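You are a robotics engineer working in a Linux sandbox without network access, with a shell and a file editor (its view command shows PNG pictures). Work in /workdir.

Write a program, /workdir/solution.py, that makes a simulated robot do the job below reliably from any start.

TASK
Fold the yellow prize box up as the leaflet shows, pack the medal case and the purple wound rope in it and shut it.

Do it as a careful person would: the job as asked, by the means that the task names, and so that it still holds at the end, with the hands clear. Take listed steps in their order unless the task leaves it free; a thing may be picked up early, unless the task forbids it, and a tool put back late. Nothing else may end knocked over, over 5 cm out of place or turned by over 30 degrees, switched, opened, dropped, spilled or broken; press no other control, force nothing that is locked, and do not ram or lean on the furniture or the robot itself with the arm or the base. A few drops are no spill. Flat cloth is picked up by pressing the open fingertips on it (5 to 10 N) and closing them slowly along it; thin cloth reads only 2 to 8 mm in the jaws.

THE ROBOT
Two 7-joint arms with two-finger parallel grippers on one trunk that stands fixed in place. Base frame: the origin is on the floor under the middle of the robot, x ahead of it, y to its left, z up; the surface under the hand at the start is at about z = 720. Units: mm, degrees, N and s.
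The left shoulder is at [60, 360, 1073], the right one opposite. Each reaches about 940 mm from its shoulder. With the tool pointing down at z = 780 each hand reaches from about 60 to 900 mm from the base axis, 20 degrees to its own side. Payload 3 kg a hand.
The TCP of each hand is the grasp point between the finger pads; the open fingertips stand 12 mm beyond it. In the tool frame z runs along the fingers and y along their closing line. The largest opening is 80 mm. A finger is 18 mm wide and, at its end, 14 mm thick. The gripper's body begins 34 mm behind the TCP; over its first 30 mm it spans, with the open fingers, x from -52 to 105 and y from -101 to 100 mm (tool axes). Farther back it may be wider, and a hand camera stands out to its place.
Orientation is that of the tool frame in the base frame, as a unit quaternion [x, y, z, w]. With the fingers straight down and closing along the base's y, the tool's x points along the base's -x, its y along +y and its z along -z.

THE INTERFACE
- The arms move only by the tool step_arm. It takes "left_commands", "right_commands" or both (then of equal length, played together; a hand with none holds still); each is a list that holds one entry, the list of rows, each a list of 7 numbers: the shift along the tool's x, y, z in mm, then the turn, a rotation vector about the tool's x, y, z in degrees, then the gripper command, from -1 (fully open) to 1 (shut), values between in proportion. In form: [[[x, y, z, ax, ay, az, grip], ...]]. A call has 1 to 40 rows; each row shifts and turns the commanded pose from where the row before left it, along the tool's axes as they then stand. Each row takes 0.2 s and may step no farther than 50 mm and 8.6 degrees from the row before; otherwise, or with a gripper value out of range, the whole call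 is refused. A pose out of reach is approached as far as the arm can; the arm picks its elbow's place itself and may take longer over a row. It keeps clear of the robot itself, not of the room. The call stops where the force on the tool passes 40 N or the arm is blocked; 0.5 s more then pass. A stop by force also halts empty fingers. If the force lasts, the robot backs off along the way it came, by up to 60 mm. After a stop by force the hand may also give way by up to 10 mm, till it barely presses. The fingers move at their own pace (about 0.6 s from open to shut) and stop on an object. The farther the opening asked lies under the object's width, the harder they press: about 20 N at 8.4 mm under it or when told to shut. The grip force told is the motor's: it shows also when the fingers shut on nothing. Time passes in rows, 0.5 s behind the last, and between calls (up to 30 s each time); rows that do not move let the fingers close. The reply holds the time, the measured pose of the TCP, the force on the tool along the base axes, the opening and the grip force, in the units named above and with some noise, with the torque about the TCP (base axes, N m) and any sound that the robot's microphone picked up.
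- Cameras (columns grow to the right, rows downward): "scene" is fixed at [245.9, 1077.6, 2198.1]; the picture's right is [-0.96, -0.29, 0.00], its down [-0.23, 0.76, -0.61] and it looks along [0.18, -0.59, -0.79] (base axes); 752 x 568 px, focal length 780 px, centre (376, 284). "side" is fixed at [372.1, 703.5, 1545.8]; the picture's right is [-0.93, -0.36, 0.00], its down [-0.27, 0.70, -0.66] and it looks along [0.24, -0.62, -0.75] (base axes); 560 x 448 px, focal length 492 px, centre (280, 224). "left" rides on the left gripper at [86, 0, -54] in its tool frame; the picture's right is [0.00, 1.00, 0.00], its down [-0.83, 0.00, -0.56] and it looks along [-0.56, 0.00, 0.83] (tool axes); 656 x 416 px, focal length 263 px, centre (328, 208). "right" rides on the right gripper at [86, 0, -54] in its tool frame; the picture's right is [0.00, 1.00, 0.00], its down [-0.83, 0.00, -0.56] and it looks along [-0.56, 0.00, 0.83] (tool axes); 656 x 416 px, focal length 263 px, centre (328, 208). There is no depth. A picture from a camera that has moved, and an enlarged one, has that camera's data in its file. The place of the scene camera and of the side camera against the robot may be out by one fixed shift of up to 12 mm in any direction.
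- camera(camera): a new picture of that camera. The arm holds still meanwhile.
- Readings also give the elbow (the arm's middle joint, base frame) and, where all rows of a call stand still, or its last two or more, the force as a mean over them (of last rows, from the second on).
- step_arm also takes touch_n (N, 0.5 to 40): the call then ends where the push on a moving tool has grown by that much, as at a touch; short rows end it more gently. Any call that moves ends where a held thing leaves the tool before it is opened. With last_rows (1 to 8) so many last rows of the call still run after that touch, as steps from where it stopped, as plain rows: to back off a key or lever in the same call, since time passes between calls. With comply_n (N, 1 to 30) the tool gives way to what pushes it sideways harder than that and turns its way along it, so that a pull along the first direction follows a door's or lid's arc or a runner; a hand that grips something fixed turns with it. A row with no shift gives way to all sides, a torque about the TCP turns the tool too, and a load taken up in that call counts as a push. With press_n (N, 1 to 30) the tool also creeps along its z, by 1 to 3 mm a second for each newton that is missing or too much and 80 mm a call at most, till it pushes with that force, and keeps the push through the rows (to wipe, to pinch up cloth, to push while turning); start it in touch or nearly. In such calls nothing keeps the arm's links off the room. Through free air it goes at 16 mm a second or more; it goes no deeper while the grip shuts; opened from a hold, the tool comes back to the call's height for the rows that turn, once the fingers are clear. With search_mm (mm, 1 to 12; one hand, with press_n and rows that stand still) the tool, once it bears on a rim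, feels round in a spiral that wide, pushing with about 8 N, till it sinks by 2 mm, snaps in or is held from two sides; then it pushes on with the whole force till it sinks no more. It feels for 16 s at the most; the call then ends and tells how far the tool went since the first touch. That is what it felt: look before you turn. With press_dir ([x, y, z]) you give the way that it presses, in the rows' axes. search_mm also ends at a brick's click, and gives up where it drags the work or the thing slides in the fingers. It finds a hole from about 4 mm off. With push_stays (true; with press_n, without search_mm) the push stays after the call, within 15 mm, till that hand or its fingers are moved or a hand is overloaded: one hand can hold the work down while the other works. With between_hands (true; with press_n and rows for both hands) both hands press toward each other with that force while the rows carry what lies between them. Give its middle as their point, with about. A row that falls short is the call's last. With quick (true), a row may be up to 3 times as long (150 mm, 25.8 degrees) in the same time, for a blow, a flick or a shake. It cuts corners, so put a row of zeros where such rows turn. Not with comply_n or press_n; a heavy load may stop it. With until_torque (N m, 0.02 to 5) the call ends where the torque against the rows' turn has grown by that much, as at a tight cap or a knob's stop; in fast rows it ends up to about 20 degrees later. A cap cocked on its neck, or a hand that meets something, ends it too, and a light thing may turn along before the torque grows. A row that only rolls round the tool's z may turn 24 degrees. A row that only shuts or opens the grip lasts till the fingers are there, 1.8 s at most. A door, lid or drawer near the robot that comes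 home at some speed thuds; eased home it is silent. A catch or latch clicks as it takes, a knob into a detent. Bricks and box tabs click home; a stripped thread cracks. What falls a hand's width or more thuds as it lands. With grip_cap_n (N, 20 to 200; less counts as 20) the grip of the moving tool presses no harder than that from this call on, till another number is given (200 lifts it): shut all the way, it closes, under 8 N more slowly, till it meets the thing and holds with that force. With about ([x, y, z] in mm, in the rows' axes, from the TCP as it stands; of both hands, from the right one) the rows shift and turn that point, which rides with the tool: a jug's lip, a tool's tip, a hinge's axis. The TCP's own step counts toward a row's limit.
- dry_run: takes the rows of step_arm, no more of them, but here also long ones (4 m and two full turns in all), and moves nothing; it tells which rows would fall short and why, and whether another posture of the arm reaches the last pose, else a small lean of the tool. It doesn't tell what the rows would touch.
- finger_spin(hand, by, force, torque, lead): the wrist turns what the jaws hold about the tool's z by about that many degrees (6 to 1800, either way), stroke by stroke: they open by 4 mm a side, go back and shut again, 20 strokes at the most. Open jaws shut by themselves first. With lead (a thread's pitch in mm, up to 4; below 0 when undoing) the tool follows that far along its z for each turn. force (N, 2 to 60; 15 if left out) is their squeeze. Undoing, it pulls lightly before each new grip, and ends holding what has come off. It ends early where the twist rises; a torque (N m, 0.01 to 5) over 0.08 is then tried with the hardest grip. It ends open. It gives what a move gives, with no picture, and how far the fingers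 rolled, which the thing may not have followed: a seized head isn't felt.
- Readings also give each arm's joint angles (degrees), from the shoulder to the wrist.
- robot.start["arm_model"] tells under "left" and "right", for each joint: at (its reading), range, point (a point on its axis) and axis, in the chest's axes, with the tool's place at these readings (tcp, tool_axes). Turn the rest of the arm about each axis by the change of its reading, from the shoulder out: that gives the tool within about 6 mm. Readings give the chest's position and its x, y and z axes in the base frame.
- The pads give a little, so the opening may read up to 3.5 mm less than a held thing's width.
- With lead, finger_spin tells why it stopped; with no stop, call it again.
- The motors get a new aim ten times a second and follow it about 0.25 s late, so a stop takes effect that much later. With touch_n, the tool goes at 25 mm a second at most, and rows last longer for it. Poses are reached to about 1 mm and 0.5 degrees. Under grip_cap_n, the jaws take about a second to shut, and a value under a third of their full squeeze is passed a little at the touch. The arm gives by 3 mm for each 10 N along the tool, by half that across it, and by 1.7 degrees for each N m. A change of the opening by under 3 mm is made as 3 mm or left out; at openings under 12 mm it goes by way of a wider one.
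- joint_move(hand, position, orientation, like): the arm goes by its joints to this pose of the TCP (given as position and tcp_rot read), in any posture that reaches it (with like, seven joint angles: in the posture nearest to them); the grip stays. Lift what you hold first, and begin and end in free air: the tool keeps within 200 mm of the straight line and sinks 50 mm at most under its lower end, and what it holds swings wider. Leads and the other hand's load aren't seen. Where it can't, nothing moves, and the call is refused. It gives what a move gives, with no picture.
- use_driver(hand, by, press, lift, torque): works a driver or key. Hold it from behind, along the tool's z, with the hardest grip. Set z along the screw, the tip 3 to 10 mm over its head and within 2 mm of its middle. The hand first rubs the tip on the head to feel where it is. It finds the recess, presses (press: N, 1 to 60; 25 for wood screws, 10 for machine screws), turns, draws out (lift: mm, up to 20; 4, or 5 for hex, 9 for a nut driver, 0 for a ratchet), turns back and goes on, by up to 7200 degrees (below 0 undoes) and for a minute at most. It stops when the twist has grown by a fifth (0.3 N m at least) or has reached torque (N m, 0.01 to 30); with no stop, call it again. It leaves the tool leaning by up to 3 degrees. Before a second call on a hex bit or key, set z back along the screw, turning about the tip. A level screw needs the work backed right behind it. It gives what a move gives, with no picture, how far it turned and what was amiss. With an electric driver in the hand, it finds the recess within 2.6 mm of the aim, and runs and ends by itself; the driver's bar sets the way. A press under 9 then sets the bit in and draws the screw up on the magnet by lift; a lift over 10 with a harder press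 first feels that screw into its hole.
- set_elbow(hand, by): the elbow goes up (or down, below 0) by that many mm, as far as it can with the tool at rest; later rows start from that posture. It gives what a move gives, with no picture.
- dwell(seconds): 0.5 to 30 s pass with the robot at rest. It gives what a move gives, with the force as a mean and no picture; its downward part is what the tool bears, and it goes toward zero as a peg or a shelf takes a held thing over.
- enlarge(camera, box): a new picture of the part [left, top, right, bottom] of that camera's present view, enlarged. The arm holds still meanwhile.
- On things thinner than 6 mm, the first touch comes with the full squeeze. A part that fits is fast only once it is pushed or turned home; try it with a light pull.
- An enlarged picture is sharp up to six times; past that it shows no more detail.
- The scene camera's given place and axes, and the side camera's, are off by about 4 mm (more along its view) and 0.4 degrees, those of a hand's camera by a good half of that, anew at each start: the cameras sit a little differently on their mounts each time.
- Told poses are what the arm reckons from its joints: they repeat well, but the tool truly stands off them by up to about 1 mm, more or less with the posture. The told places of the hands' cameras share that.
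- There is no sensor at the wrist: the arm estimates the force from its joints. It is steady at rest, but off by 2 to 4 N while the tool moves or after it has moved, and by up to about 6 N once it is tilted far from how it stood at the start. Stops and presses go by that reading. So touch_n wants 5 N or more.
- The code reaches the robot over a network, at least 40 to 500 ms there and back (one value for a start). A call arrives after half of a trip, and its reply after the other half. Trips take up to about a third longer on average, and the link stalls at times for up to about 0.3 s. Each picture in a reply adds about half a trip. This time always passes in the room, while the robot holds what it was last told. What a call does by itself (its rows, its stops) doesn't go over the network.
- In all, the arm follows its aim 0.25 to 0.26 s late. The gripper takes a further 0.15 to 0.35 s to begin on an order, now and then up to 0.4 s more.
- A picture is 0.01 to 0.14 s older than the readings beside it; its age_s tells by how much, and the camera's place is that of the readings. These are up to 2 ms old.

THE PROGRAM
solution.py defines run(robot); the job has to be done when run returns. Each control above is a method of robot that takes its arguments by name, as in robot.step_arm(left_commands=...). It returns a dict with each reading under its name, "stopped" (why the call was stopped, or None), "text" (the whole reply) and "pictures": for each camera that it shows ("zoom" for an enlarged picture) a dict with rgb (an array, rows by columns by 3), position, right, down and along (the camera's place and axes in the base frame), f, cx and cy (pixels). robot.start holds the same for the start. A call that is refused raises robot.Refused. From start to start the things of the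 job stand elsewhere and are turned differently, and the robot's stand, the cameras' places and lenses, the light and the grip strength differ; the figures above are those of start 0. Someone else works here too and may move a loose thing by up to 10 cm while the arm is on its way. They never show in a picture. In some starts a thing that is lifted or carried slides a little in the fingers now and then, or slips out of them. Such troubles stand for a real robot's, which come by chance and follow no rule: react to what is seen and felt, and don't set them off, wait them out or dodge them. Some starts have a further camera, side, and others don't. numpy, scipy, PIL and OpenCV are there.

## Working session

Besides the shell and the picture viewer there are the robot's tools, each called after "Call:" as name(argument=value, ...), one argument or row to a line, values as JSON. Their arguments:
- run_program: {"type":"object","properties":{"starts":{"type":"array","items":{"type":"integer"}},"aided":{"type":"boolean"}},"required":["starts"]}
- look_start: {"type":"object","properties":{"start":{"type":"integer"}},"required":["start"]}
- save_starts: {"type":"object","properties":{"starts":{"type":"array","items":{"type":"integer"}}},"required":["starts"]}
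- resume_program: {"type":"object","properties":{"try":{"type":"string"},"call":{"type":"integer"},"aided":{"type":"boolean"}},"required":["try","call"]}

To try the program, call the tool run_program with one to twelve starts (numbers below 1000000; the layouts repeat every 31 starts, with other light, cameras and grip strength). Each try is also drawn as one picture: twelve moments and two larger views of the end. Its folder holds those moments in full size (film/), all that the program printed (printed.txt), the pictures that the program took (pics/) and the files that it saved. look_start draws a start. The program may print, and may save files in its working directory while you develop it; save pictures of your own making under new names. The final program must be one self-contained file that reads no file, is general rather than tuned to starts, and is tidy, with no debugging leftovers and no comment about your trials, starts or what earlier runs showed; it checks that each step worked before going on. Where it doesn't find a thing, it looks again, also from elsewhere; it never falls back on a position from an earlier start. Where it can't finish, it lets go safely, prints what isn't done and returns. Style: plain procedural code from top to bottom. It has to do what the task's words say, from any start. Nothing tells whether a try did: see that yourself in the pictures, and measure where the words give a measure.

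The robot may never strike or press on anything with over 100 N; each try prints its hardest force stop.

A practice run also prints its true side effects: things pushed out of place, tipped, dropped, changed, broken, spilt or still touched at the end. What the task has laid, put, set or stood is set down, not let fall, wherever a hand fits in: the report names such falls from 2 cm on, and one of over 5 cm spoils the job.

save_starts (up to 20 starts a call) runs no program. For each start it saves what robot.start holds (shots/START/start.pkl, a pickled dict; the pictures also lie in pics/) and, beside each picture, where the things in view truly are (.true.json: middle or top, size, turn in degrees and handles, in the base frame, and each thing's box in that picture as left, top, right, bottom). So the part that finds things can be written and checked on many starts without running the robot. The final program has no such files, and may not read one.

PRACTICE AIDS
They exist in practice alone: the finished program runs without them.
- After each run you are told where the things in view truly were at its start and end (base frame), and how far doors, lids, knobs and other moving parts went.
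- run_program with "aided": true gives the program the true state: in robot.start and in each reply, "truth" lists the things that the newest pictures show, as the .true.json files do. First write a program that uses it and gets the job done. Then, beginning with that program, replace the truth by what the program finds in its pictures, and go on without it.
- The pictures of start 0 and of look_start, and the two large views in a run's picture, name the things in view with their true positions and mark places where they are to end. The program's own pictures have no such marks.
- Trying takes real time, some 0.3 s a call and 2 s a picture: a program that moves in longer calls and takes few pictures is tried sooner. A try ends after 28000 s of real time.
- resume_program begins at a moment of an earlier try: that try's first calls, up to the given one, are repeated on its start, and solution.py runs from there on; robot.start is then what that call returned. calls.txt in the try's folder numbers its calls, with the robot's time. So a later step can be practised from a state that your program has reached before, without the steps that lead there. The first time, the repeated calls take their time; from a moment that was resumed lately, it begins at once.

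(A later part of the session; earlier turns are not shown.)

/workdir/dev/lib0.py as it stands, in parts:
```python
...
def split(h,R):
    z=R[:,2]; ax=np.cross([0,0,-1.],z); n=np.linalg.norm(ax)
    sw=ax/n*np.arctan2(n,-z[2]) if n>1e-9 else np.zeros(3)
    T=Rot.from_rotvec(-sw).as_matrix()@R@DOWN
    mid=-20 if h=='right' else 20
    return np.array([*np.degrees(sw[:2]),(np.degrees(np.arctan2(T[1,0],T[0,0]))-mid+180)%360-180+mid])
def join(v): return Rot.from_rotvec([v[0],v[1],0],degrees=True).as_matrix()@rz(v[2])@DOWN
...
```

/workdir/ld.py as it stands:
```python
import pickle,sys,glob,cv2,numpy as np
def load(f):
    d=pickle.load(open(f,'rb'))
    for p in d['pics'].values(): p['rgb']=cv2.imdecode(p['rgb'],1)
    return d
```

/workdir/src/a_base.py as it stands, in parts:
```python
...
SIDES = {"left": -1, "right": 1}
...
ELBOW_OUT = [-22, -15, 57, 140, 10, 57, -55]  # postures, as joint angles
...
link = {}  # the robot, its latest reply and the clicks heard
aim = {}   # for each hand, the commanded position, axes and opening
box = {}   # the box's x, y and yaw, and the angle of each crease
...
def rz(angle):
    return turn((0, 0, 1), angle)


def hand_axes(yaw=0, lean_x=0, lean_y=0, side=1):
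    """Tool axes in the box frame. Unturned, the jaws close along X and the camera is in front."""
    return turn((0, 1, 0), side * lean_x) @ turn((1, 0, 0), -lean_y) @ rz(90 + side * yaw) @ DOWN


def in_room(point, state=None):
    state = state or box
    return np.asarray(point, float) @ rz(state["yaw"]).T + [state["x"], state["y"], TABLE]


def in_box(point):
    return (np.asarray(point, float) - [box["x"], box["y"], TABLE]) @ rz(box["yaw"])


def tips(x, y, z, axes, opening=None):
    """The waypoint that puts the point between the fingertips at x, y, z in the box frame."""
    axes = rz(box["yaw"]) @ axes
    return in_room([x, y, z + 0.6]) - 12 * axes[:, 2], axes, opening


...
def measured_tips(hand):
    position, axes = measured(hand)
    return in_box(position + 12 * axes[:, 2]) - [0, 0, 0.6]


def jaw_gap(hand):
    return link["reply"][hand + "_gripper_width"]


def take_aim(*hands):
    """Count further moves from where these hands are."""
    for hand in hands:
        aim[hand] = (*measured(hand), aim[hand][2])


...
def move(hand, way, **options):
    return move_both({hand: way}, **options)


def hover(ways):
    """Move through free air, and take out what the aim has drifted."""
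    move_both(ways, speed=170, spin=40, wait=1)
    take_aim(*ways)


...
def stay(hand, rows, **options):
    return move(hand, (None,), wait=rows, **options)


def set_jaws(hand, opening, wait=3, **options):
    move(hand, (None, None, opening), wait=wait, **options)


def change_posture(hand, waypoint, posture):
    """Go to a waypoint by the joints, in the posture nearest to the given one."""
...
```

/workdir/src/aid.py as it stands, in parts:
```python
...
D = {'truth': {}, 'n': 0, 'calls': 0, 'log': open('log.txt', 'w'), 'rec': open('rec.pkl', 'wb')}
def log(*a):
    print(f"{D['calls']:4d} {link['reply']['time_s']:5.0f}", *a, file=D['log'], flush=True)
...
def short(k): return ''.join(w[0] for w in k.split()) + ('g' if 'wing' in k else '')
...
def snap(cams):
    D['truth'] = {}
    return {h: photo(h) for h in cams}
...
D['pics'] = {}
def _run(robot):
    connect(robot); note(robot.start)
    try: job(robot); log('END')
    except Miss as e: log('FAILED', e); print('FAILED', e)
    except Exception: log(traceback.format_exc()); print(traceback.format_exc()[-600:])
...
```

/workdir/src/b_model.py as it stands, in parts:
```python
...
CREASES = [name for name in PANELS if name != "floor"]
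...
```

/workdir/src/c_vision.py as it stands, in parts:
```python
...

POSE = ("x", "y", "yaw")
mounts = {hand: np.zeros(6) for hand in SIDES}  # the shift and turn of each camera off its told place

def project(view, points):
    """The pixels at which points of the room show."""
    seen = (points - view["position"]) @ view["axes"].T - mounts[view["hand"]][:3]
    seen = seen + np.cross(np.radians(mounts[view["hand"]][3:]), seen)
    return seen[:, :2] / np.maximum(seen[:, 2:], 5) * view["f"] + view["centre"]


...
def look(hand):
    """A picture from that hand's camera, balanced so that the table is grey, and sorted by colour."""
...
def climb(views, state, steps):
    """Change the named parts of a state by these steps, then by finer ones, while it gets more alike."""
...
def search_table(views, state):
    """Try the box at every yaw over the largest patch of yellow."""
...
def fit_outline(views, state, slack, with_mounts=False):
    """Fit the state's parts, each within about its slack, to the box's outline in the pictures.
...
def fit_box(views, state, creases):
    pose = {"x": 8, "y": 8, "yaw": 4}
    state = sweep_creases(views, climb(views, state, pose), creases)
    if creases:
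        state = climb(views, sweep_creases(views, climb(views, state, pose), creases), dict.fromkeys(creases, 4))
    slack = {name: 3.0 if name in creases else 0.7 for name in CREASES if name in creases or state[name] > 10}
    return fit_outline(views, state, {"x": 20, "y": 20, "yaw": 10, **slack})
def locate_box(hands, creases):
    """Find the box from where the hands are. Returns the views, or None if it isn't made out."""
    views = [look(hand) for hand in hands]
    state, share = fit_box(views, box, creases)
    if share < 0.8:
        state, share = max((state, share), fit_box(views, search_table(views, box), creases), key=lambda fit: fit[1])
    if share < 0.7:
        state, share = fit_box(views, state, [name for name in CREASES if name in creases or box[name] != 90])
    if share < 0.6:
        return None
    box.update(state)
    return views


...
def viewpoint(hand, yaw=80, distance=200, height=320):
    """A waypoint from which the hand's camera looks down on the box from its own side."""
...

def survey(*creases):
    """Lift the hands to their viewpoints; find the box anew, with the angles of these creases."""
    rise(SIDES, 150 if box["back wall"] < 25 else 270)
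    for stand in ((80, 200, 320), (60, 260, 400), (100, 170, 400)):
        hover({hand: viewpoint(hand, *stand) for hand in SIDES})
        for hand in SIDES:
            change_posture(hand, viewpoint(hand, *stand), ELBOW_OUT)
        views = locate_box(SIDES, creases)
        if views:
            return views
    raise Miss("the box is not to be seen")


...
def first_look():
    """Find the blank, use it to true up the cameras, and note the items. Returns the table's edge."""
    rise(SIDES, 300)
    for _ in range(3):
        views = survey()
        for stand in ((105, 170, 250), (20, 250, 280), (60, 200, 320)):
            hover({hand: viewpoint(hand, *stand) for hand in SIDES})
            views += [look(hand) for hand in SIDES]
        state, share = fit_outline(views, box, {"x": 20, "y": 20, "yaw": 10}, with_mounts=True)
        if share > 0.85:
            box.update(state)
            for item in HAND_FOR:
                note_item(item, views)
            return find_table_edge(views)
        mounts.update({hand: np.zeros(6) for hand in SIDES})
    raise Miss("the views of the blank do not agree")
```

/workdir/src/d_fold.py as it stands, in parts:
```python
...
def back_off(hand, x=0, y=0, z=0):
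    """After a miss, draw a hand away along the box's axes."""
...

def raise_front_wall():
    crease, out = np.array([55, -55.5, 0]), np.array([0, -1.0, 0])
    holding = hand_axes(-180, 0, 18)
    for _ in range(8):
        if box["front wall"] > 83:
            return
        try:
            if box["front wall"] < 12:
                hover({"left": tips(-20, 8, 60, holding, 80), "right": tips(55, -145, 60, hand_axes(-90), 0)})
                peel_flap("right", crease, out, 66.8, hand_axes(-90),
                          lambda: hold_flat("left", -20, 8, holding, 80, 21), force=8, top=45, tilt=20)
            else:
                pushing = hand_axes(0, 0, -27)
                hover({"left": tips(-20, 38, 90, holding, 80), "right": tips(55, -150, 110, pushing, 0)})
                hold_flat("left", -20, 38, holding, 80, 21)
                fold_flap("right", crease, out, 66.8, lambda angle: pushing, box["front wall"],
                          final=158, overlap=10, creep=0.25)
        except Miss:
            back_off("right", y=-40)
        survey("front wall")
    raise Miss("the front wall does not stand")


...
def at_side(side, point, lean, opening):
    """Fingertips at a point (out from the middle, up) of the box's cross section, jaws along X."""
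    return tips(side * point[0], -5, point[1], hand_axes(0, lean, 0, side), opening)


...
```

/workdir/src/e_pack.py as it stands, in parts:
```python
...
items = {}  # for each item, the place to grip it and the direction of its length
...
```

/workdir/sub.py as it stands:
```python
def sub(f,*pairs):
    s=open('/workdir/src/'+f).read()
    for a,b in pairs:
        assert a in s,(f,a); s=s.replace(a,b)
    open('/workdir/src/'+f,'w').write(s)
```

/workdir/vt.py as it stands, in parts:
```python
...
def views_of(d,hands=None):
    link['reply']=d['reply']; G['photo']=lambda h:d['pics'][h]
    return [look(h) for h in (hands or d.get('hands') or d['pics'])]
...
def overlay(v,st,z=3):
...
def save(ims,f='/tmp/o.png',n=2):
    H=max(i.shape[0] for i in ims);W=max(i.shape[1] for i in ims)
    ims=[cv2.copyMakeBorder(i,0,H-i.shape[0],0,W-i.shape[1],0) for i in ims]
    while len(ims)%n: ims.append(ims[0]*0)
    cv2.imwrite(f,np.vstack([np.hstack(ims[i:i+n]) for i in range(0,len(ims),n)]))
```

```bash
cd /workdir; ./lg runs/095_start2 runs/095_start3
```

```text
== runs/095_start2
   6     8 d1 first_look (454,-64,-100) llwg-4 rbe-13 rlwg-5 0.61 0.61 0.65 err(-0.0,0.3,0.6) rbe!0 
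  15    21 mounts [ 0.8  1.5 -3.5  0.2 -0.2 -0.2] [ 5.  -0.2  4.4 -0.2  0.2 -0.1] 0.78 err(-1.0,-0.4,-0.1) rbe!0
  20    26 d2 first_look (453,-64,-100) l-2 tf-7 rfe-3 rbe-4 rlwg-1 0.63 0.63 0.69 err(-0.5,0.1,0.7)  
  29    38 mounts [ 0.6  5.  -1.8 -0.4 -0.2 -0.1] [ 2.2 -2.4  5.8  0.  -0.1 -0.1] 0.87 err(-0.7,-0.3,0.1) 
  29    38 d2 first_look/note_item medal [ 586. -336.] 55 err[ 0.1 -1.5] 0.1 z728.0 tilt0
  29    38 d2 first_look/note_item purpl [533. 313.] -66 err[-1.1 -8.2] 2.2 z736.0 tilt0
  29    38 edge 300.0
  31    42 d3 park/find_item/note_item medal [ 586. -336.] 54 err[-0.5 -1.8] -0.6 z728.0 tilt0
  33    45 d4 park/find_item/note_item purpl [539. 312.] -67 err[ 1.6 -3.1] 1.0 z736.0 tilt0
  42    63 d5 park/find_item/note_item purpl [609. 404.] 0 err[-0.3 -1.4] -0.2 z736.0 tilt0
  47    68 d6  (453,-64,-101)  0.89 err(-0.6,0.0,0.0)  
  57    90 d7 slide_blank (438,56,-100)  0.88 err(-1.0,-0.7,0.0)  
  67   113 d8 slide_blank (438,34,-64)  0.89 err(-0.3,0.2,-0.0)  
  77   136 d9 slide_blank (437,11,-36)  0.91 err(0.0,0.1,-0.1) tf!-0 
  81   147    >> slide_blank stopped in row 11 (left hand):  at 40 N 
  81   147    MISS slide_blank stopped in row 11 (left hand): the force l[-57.8 131.5   5.4] q[ -5  33  26 145   7   1  11] r[ 79.5 -49.1   6.2] q[  0  37  26 137 -21   4
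  87   156 d10 slide_blank (439,14,-26)  0.92 err(-0.1,-0.1,0.1) tf!0 
  97   177 d11 slide_blank (447,8,-13)  0.92 err(0.0,0.0,0.1) tf!0 
 107   195 d12 slide_blank (457,9,-8)  0.92 err(-0.0,0.0,0.1) tf!0 
 117   210 d13 slide_blank (463,10,-6)  0.93 err(0.1,0.0,0.1) tf!0 
 127   226 d14 slide_blank (465,10,-5)  0.92 err(-0.0,0.1,0.1) tf!0 
 147   264 d15 raise_front_wall (466,11,-5) fw16 0.92 err(0.1,0.1,0.1) tf!0 
 160   297 d16 raise_front_wall (469,13,-4) fw88 0.86 err(-0.0,-0.1,0.1) tf!0 lfe!-22 rfe!-22 
 172   320 d17 carry_blank (439,46,-90) fw88 0.81 err(-0.3,-0.0,-0.0) lfe!-22 rfe!-22 
 187   348 d18 fold_back_ear (440,48,-90) rbe18 0.82 err(-0.5,-0.1,-0.0) lfe!-22 rfe!-22 
 200   381 d19 fold_back_ear (440,48,-90) rbe94 0.8 err(-0.3,0.1,-0.0) lfe!-22 rfe!-22 
 215   410 d20 fold_back_ear (441,47,-90) lbe19 0.81 err(-0.4,-0.2,0.0) lfe!-22 rfe!-22 
 228   443 d21 fold_back_ear (441,47,-90) lbe93 0.8 err(-0.3,-0.2,-0.0) lfe!-22 rfe!-22 
 241   472 d22 fold_front_ear (443,48,-89) fw85 rfe95 0.84 err(-0.2,-0.3,0.0) lfe!-22 
 254   500 d23 fold_front_ear (443,47,-90) fw85 lfe100 0.88 err(-0.1,-0.3,-0.1) lfe!92 
 269   530 d24 crease_side_flap (444,48,-89) fw85 row27 0.88 err(-0.5,0.0,-0.1) lfe!92 rwt!1 
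 284   559 d25 crease_side_flap (445,46,-90) fw85 low25 0.9 err(-0.3,-0.5,0.1) lfe!92 rwt!1 
 290   574 d26 build_first_side (442,42,-90) bw83 0.78 0.75 err(0.3,-3.0,-0.1) tf!0 lfe!92 
 321   632    >> build_first_side/latch_side_wall heard: click, click
 333   658 d27 build_first_side (535,42,-90) low21 0.78 0.79 err(-0.5,0.8,-0.2) tf!0 lfe!91 
 337   667 d28 build_second_side (534,42,-90)  0.85 err(-1.3,-0.3,-0.3) tf!0 lfe!91 
 350   696    >> build_second_side/latch_side_wall stopped in row 2 (left hand): the held thing left the tool; the commanded pose is now the measured one
 350   696    MISS build_second_side/latch_side_wall stopped in row 2 (left hand): the held t l[-99.3  -5.5  24.6] q[ 30  30  -4 132   6  18  20] r[200.1 -19.6 150.1] q[-
 354   702    >> build_second_side/latch_side_wall heard: click, click
 365   720 d29 build_second_side (536,41,-90) l2 0.78 0.75 err(-0.8,-1.0,0.6) tf!0 
 367   725 d30 pack/find_item/note_item medal [ 586. -335.] 54 err[-0.6 -1.8] -0.5 z728.0 tilt0
 381   755 d31 pack (536,40,-90)  0.77 0.76 err(-0.4,-1.6,0.2) tf!0 
 381   755 packed medal True [-1.5 -7.6 11. ] 90 0
 383   760 d32 pack/find_item/note_item purpl [609. 404.] 0 err[-0.3 -1.5] -0.1 z736.0 tilt0
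 398   791 d33 pack (536,40,-90)  0.74 0.74 err(-0.4,-1.7,0.3) tf!0 
 398   791 packed purpl True [ 4.5 -1.6 36. ] 0 0
 405   803 d34 turn_hands_level (532,42,-90) fw100 bw85 tf0 lfe123 lwt85 llwg0 rbe115 row88 rwt82 0.66 0.66 0.73 err(-3.9,0.9,0.3) lfe!90 
 418   835 d35 fold_wing (531,41,-90) l5 rlwg91 0.78 0.77 err(-4.6,0.5,0.1) lfe!90 lwt!92 rbe!90 
 425   854    >> fold_wing stopped in row 10 (left hand): the held thing left the tool; the commanded pose is now the measured one
 425   854    MISS fold_wing stopped in row 10 (left hand): the held  l[-69.6  52.6 129.5] q[ -9  43  13 116  87  82  22] r[95.7 -6.  77.8] q[ -9  46  21 122  91  71  13]
 432   862 d36 fold_wing (531,42,-90) l2 llwg82 0.75 0.75 err(-4.0,0.9,0.1) lfe!90 lwt!92 rbe!90 rwt!92 
 445   892 d37 fold_wing (531,43,-90) l3 llwg93 0.74 0.74 err(-4.2,1.4,0.2) lfe!90 lwt!92 rbe!90 rwt!92 
 460   924 d38 crease_tuck_flap (532,43,-90) l3 tf43 0.78 0.79 err(-3.1,1.2,-0.0) lfe!90 lwt!92 rbe!90 rwt!92 
 466   944    >> shut_lid/tuck_lid_in stopped in row 31 (left hand): the held thing left the tool; the commanded pose is now the measured one
 466   944    MISS shut_lid/tuck_lid_in stopped in row 31 (left hand): the held  l[-64.   15.8 148.7] q[ -8  36  12 125  90  83  41] r[96.2 -5.  77.8] q[ -9  46  21 121  
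 473   953 d39 shut_lid (532,41,-90) l9 tf61 0.83 err(-3.6,-0.8,-0.1) lfe!90 lwt!92 rbe!90 rwt!92 
 490   990 d40 shut_lid (533,41,-89) l87 tf95 0.84 err(-2.3,-0.9,-0.3) lfe!90 lwt!92 rbe!90 rwt!92 
 499  1006 d41 shut_lid (534,41,-89) l91 0.87 err(-1.7,-1.3,-0.0) lfe!90 lwt!92 rbe!90 rwt!92 
 499  1006 END
== runs/095_start3
   6     8 d1 first_look (581,79,72)  0.11 0.72 err(0.6,-0.2,-0.3)  
  15    18 mounts [-3.9  0.5 -4.1 -0.1  0.  -0.2] [ 1.   0.8  1.5 -0.2  0.3 -0.1] 0.97 err(-1.1,0.7,-0.0) 
  15    18 d1 first_look/note_item medal [ 724. -306.] 57 err[-1.  -3.8] -0.2 z728.0 tilt0
  15    18 d1 first_look/note_item purpl [751. 307.] 177 err[3.3 6.3] -11.6 z736.0 tilt0
  15    18 edge 400.0
  17    22 d2 park/find_item/note_item medal [ 727. -309.] 57 err[-0.1 -0.4] -0.1 z728.0 tilt0
  19    26 d3 park/find_item/note_item purpl [753. 314.] -171 err[0.1 0.2] -0.5 z736.0 tilt0
  28    42 d4 park/find_item/note_item purpl [610. 405.] 179 err[0.1 0.5] -0.7 z736.0 tilt0
  33    48 d5  (579,80,72)  0.97 err(-1.0,1.1,-0.0)  
  43    70 d6 slide_blank (535,44,47)  0.97 err(-1.0,0.7,-0.0)  
  47    81    >> slide_blank stopped in row 10 (left hand):  at 40 N 
  47    81    MISS slide_blank stopped in row 10 (left hand): the force l[ 72.3 103.5   7. ] q[ -8  35  25 139   0   4  16] r[-83.6 -61.3   5.6] q[  3  40  25 127  -7  10
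  53    88 d7 slide_blank (521,36,39)  0.98 err(-1.2,1.4,-0.0)  
  63   108 d8 slide_blank (506,26,22)  0.98 err(-0.9,1.2,-0.0)  
  73   126 d9 slide_blank (500,18,14)  0.99 err(-1.2,1.3,0.0)  
  83   144 d10 slide_blank (508,13,8)  0.98 err(-1.0,1.0,-0.1)  
  93   161 d11 slide_blank (510,12,6)  0.97 err(-0.8,1.2,-0.0)  
 108   189 d12 raise_front_wall (511,12,6) fw3 0.99 err(-0.8,0.9,-0.1)  
 115   203    >> raise_front_wall/peel_flap stopped in row 3 (left hand):  at 40 N 
 115   203    MISS raise_front_wall/peel_flap stopped in row 3 (left hand): the force  l[-19.6   7.6   5.3] q[  9  41  24 130  -8   2 -50] r[  54.6 -136.3   -0.8] q[  1  
 122   211 d13 raise_front_wall (511,13,7) fw3 0.98 err(-1.0,1.1,-0.1)  
 137   239 d14 raise_front_wall (512,12,7) fw16 0.98 err(-1.0,0.8,-0.1)  
 150   272 d15 raise_front_wall (514,15,8) fw87 0.91 err(-0.7,1.3,-0.1) lfe!-20 rfe!-20 
 162   296 d16 carry_blank (467,45,-90) fw88 0.93 err(-0.1,0.5,0.1) lfe!-20 rfe!-20 
 177   322 d17 fold_back_ear (467,45,-90) rbe13 0.92 err(-0.4,0.5,0.1) lfe!-20 rfe!-20 
 190   356 d18 fold_back_ear (468,46,-90) rbe90 0.91 err(-0.3,1.2,0.1) lfe!-20 rfe!-20 
 205   382 d19 fold_back_ear (468,44,-90) lbe13 0.9 err(-0.4,1.2,0.0) lfe!-20 rfe!-20 
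 218   416 d20 fold_back_ear (468,44,-90) lbe91 0.89 err(-0.4,0.9,0.0) lfe!-20 rfe!-20 
 231   445 d21 fold_front_ear (469,45,-89) fw86 rfe93 0.94 err(-0.1,0.7,0.1) lfe!-20 
 244   474 d22 fold_front_ear (470,44,-89) fw86 lfe96 0.97 err(-0.2,0.8,0.1)  
 259   505 d23 crease_side_flap (470,45,-88) fw86 row26 0.97 err(-0.2,0.6,-0.0)  
 274   534 d24 crease_side_flap (470,45,-89) fw86 low26 0.96 err(-0.2,0.9,0.1)  
 286   552 d25 carry_blank (452,44,-90) fw88 0.95 err(-0.5,0.9,-0.0)  
 292   568 d26 build_first_side (447,43,-89) bw79 0.94 err(-0.1,0.7,-0.0)  
 326   631    MISS build_first_side/latch_side_wall the tabs of the right wall do not click l[-199.4  -19.7  150.1] q[ 74 -11 -61 159 -21  28  34] r[99.8 -5.5 24.6] q[ 49
 326   631 FAILED the tabs of the right wall do not click
```

```bash
cd /workdir && cat > rr.py <<'E'
import sys,pickle,numpy as np
from vt import *
def recs(run):
    f=open(run+'/rec.pkl','rb'); out=[]
    while True:
        try: out.append(pickle.load(f))
        except EOFError: return out
if __name__=='__main__':
    a,b=int(sys.argv[2]),int(sys.argv[3])
    np.set_printoptions(precision=1)
    for n,w,tool,k,r,B,A in recs(sys.argv[1]):
        if a<=n<=b:
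            box.update(B); link['reply']=r; s=''
            for h in SIDES:
                if h+'_commands' in k:
                    rows=k[h+'_commands'][0]; at=in_box(A[h][0]+12*A[h][1][:,2])-[0,0,.6]
                    s+=f" {h[0]}{measured_tips(h)} aim{at} F{np.array(r[h+'_force'])@rz(B['yaw'])} w{jaw_gap(h)}/{A[h][2]} g{r[h+'_grasp_force']} n{len(rows)}"
            print(n,w.split('/')[-1],tool if tool!='step_arm' else '',s,{x:y for x,y in k.items() if 'commands' not in x and tool=='step_arm'} or '','CLICK' if 'click' in r['text'] else '',(r['stopped'] or '')[:30])
E
python3 rr.py runs/095_start3 287 326; echo; python3 rr.py runs/095_start2 285 322 | tail -26;  echo; python3 rr.py runs/094_start18 277 286
```

```text
287 change_posture joint_move    
288 hover   l[-100.3   94.3   93.3] aim[-100.   95.   94.] F[-0.9  1.  -0.7] w30.1/30 g0.0 n20   
289 raise_back_wall   l[-99.2  95.4  35. ] aim[-100.   95.   34.] F[ 0.9  0.5 -0.9] w30.1/30 g0.0 n3   
290 pinch   l[-99.3  95.2  34.1] aim[-100.   95.   34.] F[ 0.7  0.6 -0.9] w2.6/0 g23.3 n7 {'grip_cap_n': 200}  
291 raise_back_wall   l[-99.   24.6  46.8] aim[-100.    24.3   42. ] F[-4.3 -2.1 12.9] w2.6/0 g22.8 n18   
293 hover   r[277.2  -6.2  84.2] aim[278.1  -5.   84.1] F[ 1.5 -0.8  0. ] w49.6/50 g0.1 n12   
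294 roll_side_wall   r[275.8  -4.3  32.6] aim[276.4  -5.   32.7] F[ 2.  -1.3 -0.3] w49.6/50 g0.0 n3   
295 roll_side_wall   r[137.5  -5.  111.3] aim[138.1  -5.  111.5] F[ 3.4 -1.8 -0.9] w49.6/50 g0.0 n15   
296 roll_side_wall   r[83.3 -4.5 66.1] aim[83.9 -5.  65.8] F[1.8 0.2 2.6] w49.9/50 g0.2 n10   
297 roll_side_wall   r[88.8 -4.5 27.2] aim[90. -5. 28.] F[ 2.2 -1.3  3.1] w49.9/50 g0.3 n5   
298 roll_side_wall   r[88.7 -4.4 27.5] aim[90. -5. 28.] F[ 0.5 -0.4  1.6] w36.5/36 g1.8 n3   
299 set_jaws   l[-99.   31.1  46.8] aim[-100.6   31.    42. ] F[-0.9 -1.3  1.7] w30.4/30 g0.1 n4   
300 withdraw   l[-199.2  -19.4  149.7] aim[-200.  -20.  150.] F[0.2 0.9 1.3] w30.4/30 g0.1 n8   
301 latch_side_wall   r[88.8 -3.5 28.8] aim[90. -5. 29.] F[ 2.4 -1.8 -1. ] w36.5/36 g1.5 n8   
302 latch_side_wall   r[101.8  -4.6  29.6] aim[103.  -5.  29.] F[ 1.8 -1.3  3. ] w11.5/0 g23.4 n10 {'grip_cap_n': 200}  
303 latch_side_wall   r[98.8 -4.1 27.8] aim[100.  -5.  28.] F[ 2.8 -1.   1.3] w9.0/0 g22.5 n4 {'grip_cap_n': 20}  
304 set_jaws   r[99.4 -3.7 27.5] aim[100.  -5.  28.] F[ 1.9 -0.2 -0.6] w9.3/9.7 g13.8 n4   
305 latch_side_wall   r[99.2 -3.5 25.9] aim[100.  -5.  23.] F[ 3.6 -0.4  8. ] w11.2/9.7 g3.8 n2   
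306 latch_side_wall   r[98.9 -3.1 24.9] aim[100.  -5.  23.] F[ 6.9 -5.3 29.4] w12.2/9.7 g5.2 n11 {'press_n': 30}  
307 latch_side_wall   r[99.2 -3.3 24.7] aim[100.  -5.  27.] F[ 5.3 -1.  25.4] w11.5/9.7 g4.1 n1   
308 set_jaws   r[99.5 -3.1 24.6] aim[100.  -5.  27.] F[ 4.8  0.4 24.3] w9.0/0 g19.4 n5   
309 latch_side_wall   r[99.4 -3.1 24.6] aim[100.  -5.  28.] F[ 4.   1.5 21.1] w9.0/0 g19.8 n1 {'grip_cap_n': 20}  
310 set_jaws   r[99.3 -3.3 25.3] aim[100.  -5.  28.] F[2.1 0.5 1.5] w9.6/9.3 g2.1 n4   
311 latch_side_wall   r[98.7 -3.3 24.6] aim[100.  -5.  23.] F[ 6.3 -4.  34.5] w10.6/9.3 g4.3 n2   
312 latch_side_wall   r[98.7 -3.2 24.4] aim[100.  -5.  23.] F[ 4.7 -0.2 29.7] w10.6/9.3 g4.5 n11 {'press_n': 30}  
313 latch_side_wall   r[99.2 -3.7 24.2] aim[100.  -5.  27.] F[-0.3  3.1 24.3] w9.6/9.3 g2.4 n1   
314 set_jaws   r[99.4 -3.6 24.1] aim[100.  -5.  27.] F[ 1.6  0.8 25.6] w9.3/0 g17.5 n5   
315 latch_side_wall   r[99.4 -3.7 24.1] aim[100.  -5.  28.] F[ 1.5  3.1 22.6] w9.3/0 g17.7 n1 {'grip_cap_n': 20}  
316 set_jaws   r[99.8 -3.5 25. ] aim[100.  -5.  28.] F[ 3.  -2.   3.8] w11.5/10 g2.9 n4   
317 latch_side_wall   r[99.6 -3.4 24.5] aim[100.  -5.  23.] F[ 5.8 -1.5 35.4] w11.8/10 g4.3 n2   
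318 latch_side_wall   r[99.6 -3.5 24.5] aim[100.  -5.  23.] F[ 4.5 -0.3 31.2] w11.8/10 g4.2 n11 {'press_n': 30}  
319 latch_side_wall   r[100.2  -4.6  24.6] aim[100.  -5.  27.] F[ 2.5  2.9 23.1] w11.2/10 g2.6 n1   
320 set_jaws   r[100.4  -4.7  24.6] aim[100.  -5.  27.] F[ 2.6  4.9 20.2] w10.6/0 g18.0 n5   
321 latch_side_wall   r[100.5  -4.8  24.6] aim[100.  -5.  28.] F[ 2.7  2.8 23. ] w10.2/0 g18.1 n1 {'grip_cap_n': 20}  
322 set_jaws   r[101.   -4.5  25.4] aim[100.  -5.  28.] F[ 2.5 -0.3  2.2] w9.0/9.7 g15.4 n4   
323 latch_side_wall   r[100.5  -4.6  24.9] aim[100.  -5.  23.] F[ 6.1  1.9 30.1] w10.2/9.7 g2.4 n2   
324 latch_side_wall   r[100.2  -4.6  24.6] aim[100.  -5.  23.] F[ 5.6  1.3 29.3] w10.2/9.7 g2.4 n11 {'press_n': 30}  
325 latch_side_wall   r[100.   -5.   24.7] aim[100.  -5.  27.] F[ 5.3  2.3 27.3] w10.2/9.7 g2.0 n1   
326 set_jaws   r[99.8 -5.5 24.6] aim[100.  -5.  27.] F[ 7.   2.6 26.6] w9.3/0 g16.0 n5   

297 set_jaws   l[-103.4   28.1   45.3] aim[-104.5   28.    42. ] F[ 0.6 -1.  -0.3] w30.3/30 g0.0 n4   
298 withdraw   l[-199.   -20.1  149. ] aim[-200.  -20.  150.] F[-0.3 -1.3 -1.4] w30.3/30 g0.1 n8   
299 latch_side_wall   r[89.4 -4.9 29.4] aim[90. -5. 29.] F[ 1.  -0.4  0.4] w35.9/36 g1.3 n8   
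300 latch_side_wall   r[101.3  -4.4  30.2] aim[103.  -5.  29.] F[-0.7 -1.1  4.7] w11.8/0 g26.3 n10 {'grip_cap_n': 200}  
301 latch_side_wall   r[99.  -4.1 28.5] aim[100.  -5.  28.] F[-0.1 -0.9  2.2] w8.9/0 g16.8 n4 {'grip_cap_n': 20}  
302 set_jaws   r[99.1 -4.3 27.6] aim[100.  -5.  28.] F[ 0.8 -0.7 -0.8] w9.2/9.7 g3.7 n4   
303 latch_side_wall   r[99.  -3.8 26.2] aim[100.  -5.  23.] F[ 1.5 -1.5  6.7] w9.2/9.7 g4.7 n2   
304 latch_side_wall   r[98.7 -3.1 25.5] aim[100.  -5.  23.] F[ 6.  -7.4 30.7] w8.9/9.7 g28.1 n11 {'press_n': 30}  
305 latch_side_wall   r[98.7 -3.1 25.4] aim[100.  -5.  27.] F[ 1.7 -0.2 22.4] w8.9/9.7 g27.9 n1   
306 set_jaws   r[98.7 -3.2 25.4] aim[100.  -5.  27.] F[ 0.6 -1.9 24.5] w9.2/0 g17.1 n5   
307 latch_side_wall   r[98.7 -3.2 25.4] aim[100.  -5.  28.] F[ 0.7 -1.9 26.9] w9.2/0 g17.4 n1 {'grip_cap_n': 20}  
308 set_jaws   r[98.6 -3.2 25.8] aim[100.  -5.  28.] F[-0.  -2.2  4. ] w10.0/9.3 g2.2 n4   
309 latch_side_wall   r[98.4 -3.2 25.3] aim[100.  -5.  23.] F[ 3.2 -5.4 34.5] w10.4/9.3 g3.4 n2   
310 latch_side_wall   r[98.4 -3.1 25.1] aim[100.  -5.  23.] F[ 1.9 -4.7 29.3] w10.4/9.3 g3.7 n11 {'press_n': 30}  
311 latch_side_wall   r[98.7 -3.5 25.2] aim[100.  -5.  27.] F[-2.8  2.2 24.7] w10.4/9.3 g3.3 n1   
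312 set_jaws   r[98.6 -3.6 25.2] aim[100.  -5.  27.] F[-1.4  0.8 24.8] w10.0/0 g16.7 n5   
313 latch_side_wall   r[98.7 -3.6 25.2] aim[100.  -5.  28.] F[-2.   2.4 22.7] w10.0/0 g16.7 n1 {'grip_cap_n': 20}  
314 set_jaws   r[98.8 -3.2 25.8] aim[100.  -5.  28.] F[ 0.6 -1.5  5.8] w9.2/10 g16.6 n4   
315 latch_side_wall   r[98.7 -3.  25.3] aim[100.  -5.  23.] F[ 0.8  2.2 34.6] w10.0/10 g0.9 n2   
316 latch_side_wall   r[99.1 -3.4 24.5] aim[100.  -5.  23.] F[-0.3  2.8 29.2] w10.0/10 g1.6 n11 {'press_n': 30}  
317 latch_side_wall   r[100.6  -5.1  24.5] aim[100.  -5.  27.] F[-1.5  1.7 23.2] w10.0/10 g1.4 n1   
318 set_jaws   r[101.   -5.3  24.4] aim[100.  -5.  27.] F[-1.8  6.3 19.8] w9.2/0 g18.2 n5   
319 latch_side_wall   r[101.   -5.4  24.4] aim[100.  -5.  28.] F[-1.3  3.2 20.7] w9.2/0 g17.9 n1 {'grip_cap_n': 20}  
320 set_jaws   r[101.5  -5.8  25.1] aim[100.  -5.  28.] F[ 0.9  0.5 -0.7] w9.2/9.7 g12.7 n4   
321 latch_side_wall   r[100.6  -5.5  24.4] aim[100.  -5.  23.] F[ 3.9  1.5 29.9] w10.7/9.7 g1.5 n2  CLICK 
322 latch_side_wall   r[100.7  -5.3  23.4] aim[100.  -5.  23.] F[ 2.7  2.5 29.4] w10.7/9.7 g3.0 n11 {'press_n': 30}  

277 roll_side_wall   r[89.4 -4.7 28. ] aim[90. -5. 28.] F[-0.2  0.3  1.5] w38.5/36 g0.8 n3   
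278 set_jaws   l[-100.7   25.6   43.3] aim[-101.9   25.9   42. ] F[-2.5  0.8 -2.2] w30.2/30 g0.0 n4   
279 withdraw   l[-200.4  -19.9  150. ] aim[-200.  -20.  150.] F[-1.5  0.2 -1.2] w30.2/30 g0.1 n8   
280 latch_side_wall   r[89.6 -5.1 28.5] aim[90. -5. 29.] F[ 0.6  0.6 -0.9] w35.9/36 g1.5 n8   
281 latch_side_wall   r[101.1  -4.2  30.8] aim[103.  -5.  29.] F[ 0.  -1.8  4.3] w11.4/0 g44.9 n10 {'grip_cap_n': 200}  
282 latch_side_wall   r[99.  -4.6 29.8] aim[100.  -5.  28.] F[ 1.6 -0.7  5.4] w9.1/0 g17.5 n4 {'grip_cap_n': 20}  
283 set_jaws   r[98.8 -4.7 29.7] aim[100.  -5.  28.] F[ 0.5 -0.3 -0.9] w9.4/9.7 g7.6 n4   
284 latch_side_wall   r[99.3 -4.5 25.5] aim[100.  -5.  23.] F[ 2.9 -1.9  7.9] w9.9/9.7 g3.5 n2   
285 latch_side_wall   r[98.9 -3.7 24.3] aim[100.  -5.  23.] F[ 6.  -7.6 30.9] w10.7/9.7 g6.7 n11 {'press_n': 30} CLICK 
286 latch_side_wall   r[99.7 -3.9 23.6] aim[100.  -5.  27.] F[ 2.1 -0.1 20. ] w9.9/9.7 g2.9 n1   
```

```bash
cd /workdir && cat > v3.py <<'E'
from vt import *
run=sys.argv[1]; ims=[]
for i in sys.argv[2].split(','):
    d=load(f'{run}/d{int(i):03d}.pkl'); mounts.update(d['mounts']); v=views_of(d); s=d['found']
    ims+=[overlay(a,d['true'] if len(sys.argv)>3 else s,3) for a in v]
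save(ims,n=2)
E
python3 v3.py runs/095_start2 6,35
```

```text
(no output)
```

View /tmp/o.png

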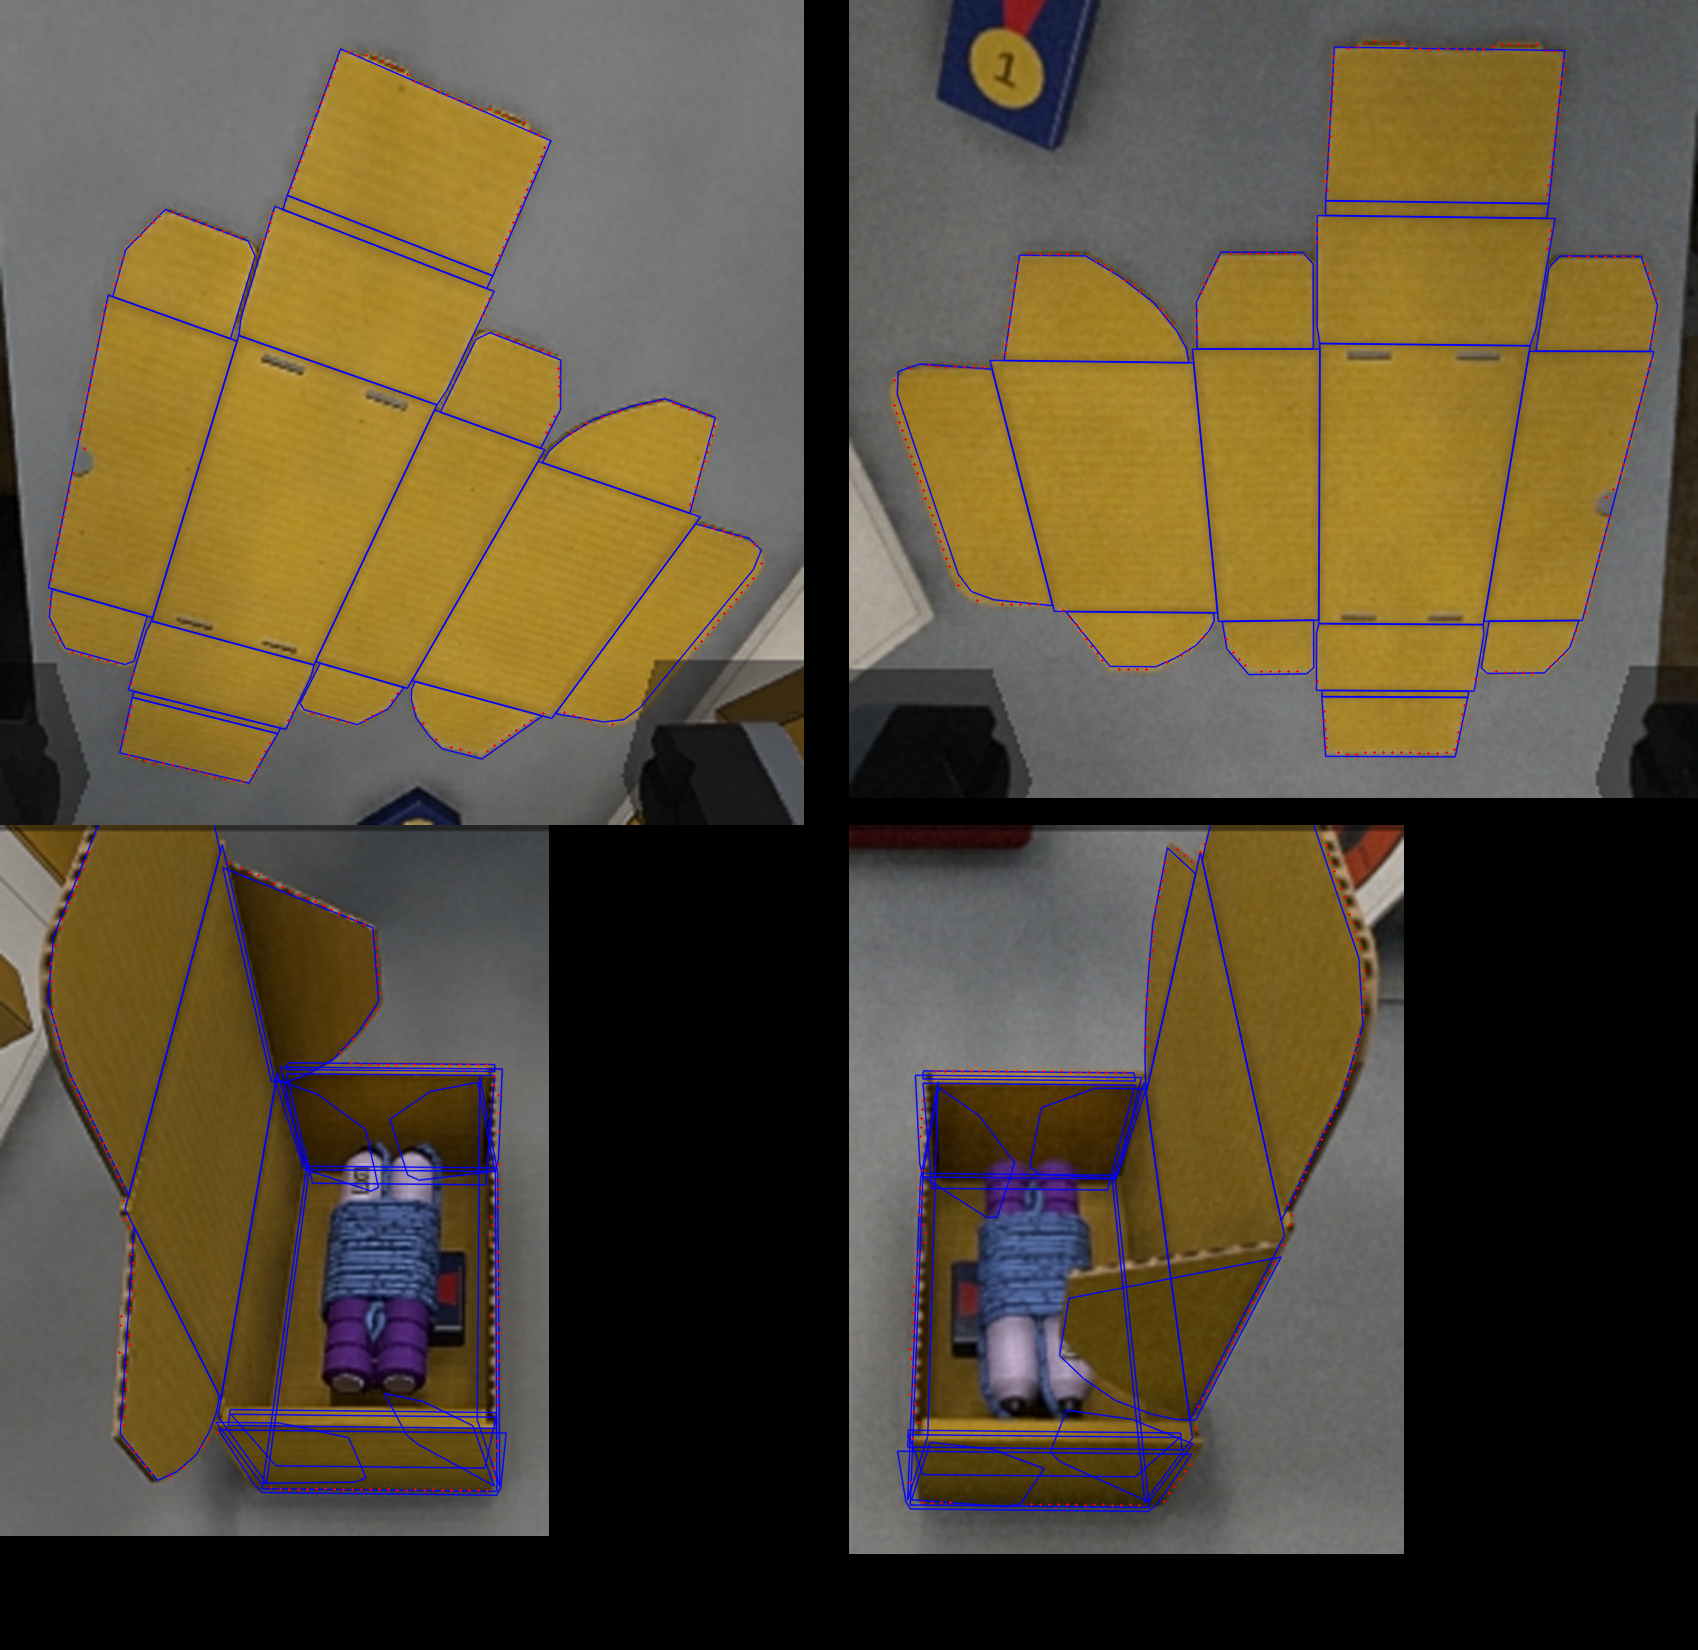

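```bash
cd /workdir && python3 - <<'E'
from sub import sub
sub('c_vision.py',('''    slack = {name: 3.0 if name in creases else 0.7 for name in CREASES if name in creases or state[name] > 10}
    return fit_outline(views, state, {"x": 20, "y": 20, "yaw": 10, **slack})
''','''    slack = {name: 3.0 if name in creases else 0.7 for name in CREASES if name in creases or 10 < state[name] != 90}
    fitted, share = fit_outline(views, state, {**POSE, **slack})
    return {**state, **{name: fitted[name] for name in (*POSE, *creases)}}, share
'''),
('''POSE = ("x", "y", "yaw")
''','''POSE = {"x": 20, "y": 20, "yaw": 10}  # how far a fit may take the box from where it begins
'''),
('''    if share < 0.7:
        state, share = fit_box(views, state, [name for name in CREASES if name in creases or box[name] != 90])
    if share < 0.6:
        return None
''','''    if share < 0.6:
        state, share = fit_box(views, state, [name for name in CREASES if name in creases or box[name] != 90])
        if share < 0.75:
            return None
'''),
('''    for _ in range(3):
        views = survey()
        for stand in ((105, 170, 250), (20, 250, 280), (60, 200, 320)):
            hover({hand: viewpoint(hand, *stand) for hand in SIDES})
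            views += [look(hand) for hand in SIDES]
        state, share = fit_outline(views, box, {"x": 20, "y": 20, "yaw": 10}, with_mounts=True)
        if share > 0.85:
''','''    for height in (320, 400, 360):
        go_to_viewpoints(80, 200, height)
        views = [look(hand) for hand in SIDES]
        box.update(search_table(views, box))
        for stand in ((105, 170, 250), (20, 250, 280), (60, 200, 320)):
            hover({hand: viewpoint(hand, *stand) for hand in SIDES})
            views += [look(hand) for hand in SIDES]
        state, share = fit_outline(views, climb(views, box, {"x": 4, "y": 4, "yaw": 2}), POSE, with_mounts=True)
        if share > 0.8:
'''),
('''def survey(*creases):''','''def go_to_viewpoints(*stand):
    hover({hand: viewpoint(hand, *stand) for hand in SIDES})
    for hand in SIDES:
        change_posture(hand, viewpoint(hand, *stand), ELBOW_OUT)


def survey(*creases):'''),
('''        hover({hand: viewpoint(hand, *stand) for hand in SIDES})
        for hand in SIDES:
            change_posture(hand, viewpoint(hand, *stand), ELBOW_OUT)
        views = locate_box''','''        go_to_viewpoints(*stand)
        views = locate_box'''))
sub('d_fold.py',('''            back_off("right", y=-40)
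        survey("front wall")
''','''            back_off("right", y=-40)
        survey("front wall", *FRONT_EARS * (box["front wall"] >= 12))
'''),('''def raise_front_wall():''','''FRONT_EARS = ("left front ear", "right front ear")


def raise_front_wall():'''))
sub('aid.py',('''def _run(robot):''','''def restore(run, n):
    f = open(f'/workdir/runs/{run}/rec.pkl', 'rb')
    while True:
        c = pickle.load(f)
        if c[0] > n: break
        last = c
    box.update(last[5]); D['calls'] = n
    if last[1].endswith('hover') or 'press_n' in last[3]: take_aim(*SIDES); aim.update({h: (*aim[h][:2], last[6][h][2]) for h in SIDES})
    else: aim.update(last[6])
    import glob
    mounts.update(pickle.load(open(sorted(glob.glob(f'/workdir/runs/{run}/d*.pkl'))[-1], 'rb'))['mounts'])
def _run(robot):'''))
E
cat > src/t1.py <<'E'
def tell(tag):
    snap(SIDES); T = D['truth']
    log(tag, ' '.join(f"{short(k)}{T[k]['now']:.1f}" for k in CREASES if k in T and ('right' in k or 'wall' in k) and 'wing' not in k), T.get('yellow prize box', {}).get('tilt'), 'clicks', link['clicks'])
def zoom(name):
    v = look('left'); c = project(v, in_room(np.array([[96, 0, 10.]])))[0]
    r = link['robot'].enlarge(camera='left', box=[int(c[0] - 70), int(c[1] - 45), int(c[0] + 70), int(c[1] + 45)])
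    cv2.imwrite(name + '.png', r['pictures']['zoom']['rgb'][:, :, ::-1])
def job(robot):
    restore('095_start3', 300); D['verbose'] = True
    side = 1; worker = 'right'
    hover({'left': tips(-130, -15, 120, hand_axes(-90, 10, 0, -1), 80)})
    tell('start'); zoom('z0')
    move(worker, at_side(side, (90, 29), -12, None), speed=30, spin=20); tell('lean')
    move(worker, at_side(side, (103, 29), -12, 0), speed=15, wait=5, grip_cap_n=200); tell('squeezed'); zoom('z1')
    move(worker, at_side(side, (100, 28), 0, None), speed=30, spin=15, grip_cap_n=20); tell('upright'); zoom('z2')
    set_jaws(worker, 9.7); tell('eased')
    move(worker, at_side(side, (100, 23), 0, None), speed=15); tell('down')
    stay(worker, 10, press_n=30, push_stays=True); tell('pressed'); zoom('z3')
E
./b src/aid.py src/cmp.py src/t1.py; ls dev | head -50
```

```text
chk.py
e1.py
e10.py
e11.py
e12.py
e13.py
e14.py
e15.py
e16.py
e17.py
e18.py
e19.py
e2.py
e20.py
e21.py
e22.py
e23.py
e24.py
e25.py
e26.py
e27.py
e28.py
e29.py
e3.py
e30.py
e31.py
e32.py
e33.py
e34.py
e35.py
e36.py
e4.py
e5.py
e6.py
e7.py
e8.py
e9.py
lib0.py
lib1.py
lib2.py
main.py
model.py
```

Call:
resume_program(
  try="095_start3",
  call=300,
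  aided=true,
)

```text
start 3: the program ran to its end; ended at 591 s after 5 calls; force stops 2, the hardest at 40 N; side effects: prize box right side is still touched; prize box right inner is still touched; picture: runs/096_start3/film.png
truly, at the start (base frame, mm): yellow prize box middle [580.0, 79.0, 721.0], turned 72.0 degrees; medal case middle [727.0, -309.0, 728.0], turned 147.0 degrees; yellow prize box inside top [576.0, 80.0, 723.0], turned 72.0 degrees; purple wound rope middle [748.0, 313.0, 736.0], turned 99.0 degrees; yellow prize box left inner wall middle [517.0, -121.0, 721.0], turned to 0.0 degrees (shut 90.0, open 0.0); yellow prize box left wall top middle [528.0, -87.0, 721.0], turned to 0.0 degrees (shut 90.0, open 0.0); yellow prize box left front ear middle [626.0, -66.0, 721.0], turned to -0.0 degrees (shut 90.0, open 0.0); yellow prize box left outer wall middle [539.0, -51.0, 721.0], turned to -0.0 degrees (shut 90.0, open 0.0); yellow prize box right lid wing middle [447.0, 244.0, 721.0], turned to 0.0 degrees (shut 90.0, open 0.0); yellow prize box right back ear middle [534.0, 224.0, 721.0], turned to 0.0 degrees (shut 90.0, open 0.0); yellow prize box left back ear middle [459.0, -13.0, 721.0], turned to 0.0 degrees (shut 90.0, open 0.0); yellow prize box lid middle [412.0, 132.0, 721.0], turned to -0.0 degrees (shut 90.0, open 0.0); yellow prize box right wall top middle [633.0, 245.0, 721.0], turned to 0.0 degrees (shut 90.0, open 0.0); yellow prize box right outer wall middle [621.0, 210.0, 721.0], turned to -0.0 degrees (shut 90.0, open 0.0); yellow prize box front wall middle [665.0, 52.0, 721.0], turned to 0.0 degrees (shut 90.0, open 0.0); yellow prize box right inner wall middle [643.0, 280.0, 721.0], turned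 to 0.0 degrees (shut 90.0, open 0.0)
truly, at the end (base frame, mm): yellow prize box middle [445.0, 42.0, 721.0], turned -88.0 degrees; medal case middle [727.0, -309.0, 728.0], turned 147.0 degrees; yellow prize box inside top [449.0, 42.0, 723.0], turned -88.0 degrees; purple wound rope middle [605.0, 405.0, 736.0], turned 90.0 degrees; yellow prize box right inner wall middle [447.0, -37.0, 764.0], turned to 78.9 degrees (shut 90.0, open 0.0); yellow prize box right outer wall middle [448.0, -62.0, 755.0], turned to 88.4 degrees (shut 90.0, open 0.0); yellow prize box right front ear middle [415.0, -57.0, 755.0], turned to 92.9 degrees (shut 90.0, open 0.0); yellow prize box right wall top middle [448.0, -60.0, 790.0], turned to 67.1 degrees (shut 90.0, open 0.0); yellow prize box right back ear middle [485.0, -57.0, 758.0], turned to 89.1 degrees (shut 90.0, open 0.0); yellow prize box left lid wing middle [520.0, 161.0, 840.0], turned to 0.3 degrees (shut 90.0, open 0.0); yellow prize box left front ear middle [410.0, 140.0, 755.0], turned to 92.1 degrees (shut 90.0, open 0.0); yellow prize box front wall middle [388.0, 41.0, 755.0], turned to 87.2 degrees (shut 90.0, open 0.0); yellow prize box left wall top middle [440.0, 211.0, 748.0], turned to 0.9 degrees (shut 90.0, open 0.0); yellow prize box left back ear middle [479.0, 143.0, 758.0], turned to 89.9 degrees (shut 90.0, open 0.0); yellow prize box back wall middle [507.0, 44.0, 755.0], turned to 79.2 degrees (shut 90.0, open 0.0); yellow prize box left inner wall middle [439.0, 244.0, 763.0], turned to 1.0 degrees (shut 90.0, open 0.0)
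truly, parts that move: yellow prize box left inner wall turns from 90 (shut) to 0 (open) degrees: 0 at the start, 0 to 8 on the way, 1 at the end; yellow prize box left wall top turns from 90 (shut) to 0 (open) degrees: 0 at the start, 0 to 8.7 on the way, 0.9 at the end; yellow prize box left front ear turns from 90 (shut) to 0 (open) degrees: -0 at the start, -40.6 to 159.1 on the way, 92.1 at the end; yellow prize box left outer wall turns from 90 (shut) to 0 (open) degrees: -0 at the start, -0 to 54.4 on the way, 22.4 at the end; yellow prize box right lid wing turns from 90 (shut) to 0 (open) degrees: 0 at the start, 0 to 0.3 on the way, 0.2 at the end; yellow prize box right back ear turns from 90 (shut) to 0 (open) degrees: 0 at the start, 0 to 155.6 on the way, 89.1 at the end; yellow prize box left back ear turns from 90 (shut) to 0 (open) degrees: 0 at the start, 0 to 155 on the way, 89.9 at the end; yellow prize box lid turns from 90 (shut) to 0 (open) degrees: -0 at the start, -0.5 to 0.2 on the way, -0.5 at the end
t call last):
  File "solution.py", line 1464, in _run
    try: job(robot); log('END')
         ~~~^^^^^^^
  File "solution.py", line 1513, in job
    tell('start'); zoom('z0')
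                   ~~~~^^^^^^
  File "solution.py", line 1507, in zoom
    r = link['robot'].enlarge(camera='left', box=[int(c[0] - 70), int(c[1] - 45), int(c[0] + 70), int(c[1] + 45)])
           ~~~~~~~~~~~~^^
Refused: -333 is not a number from 0 to 416
```

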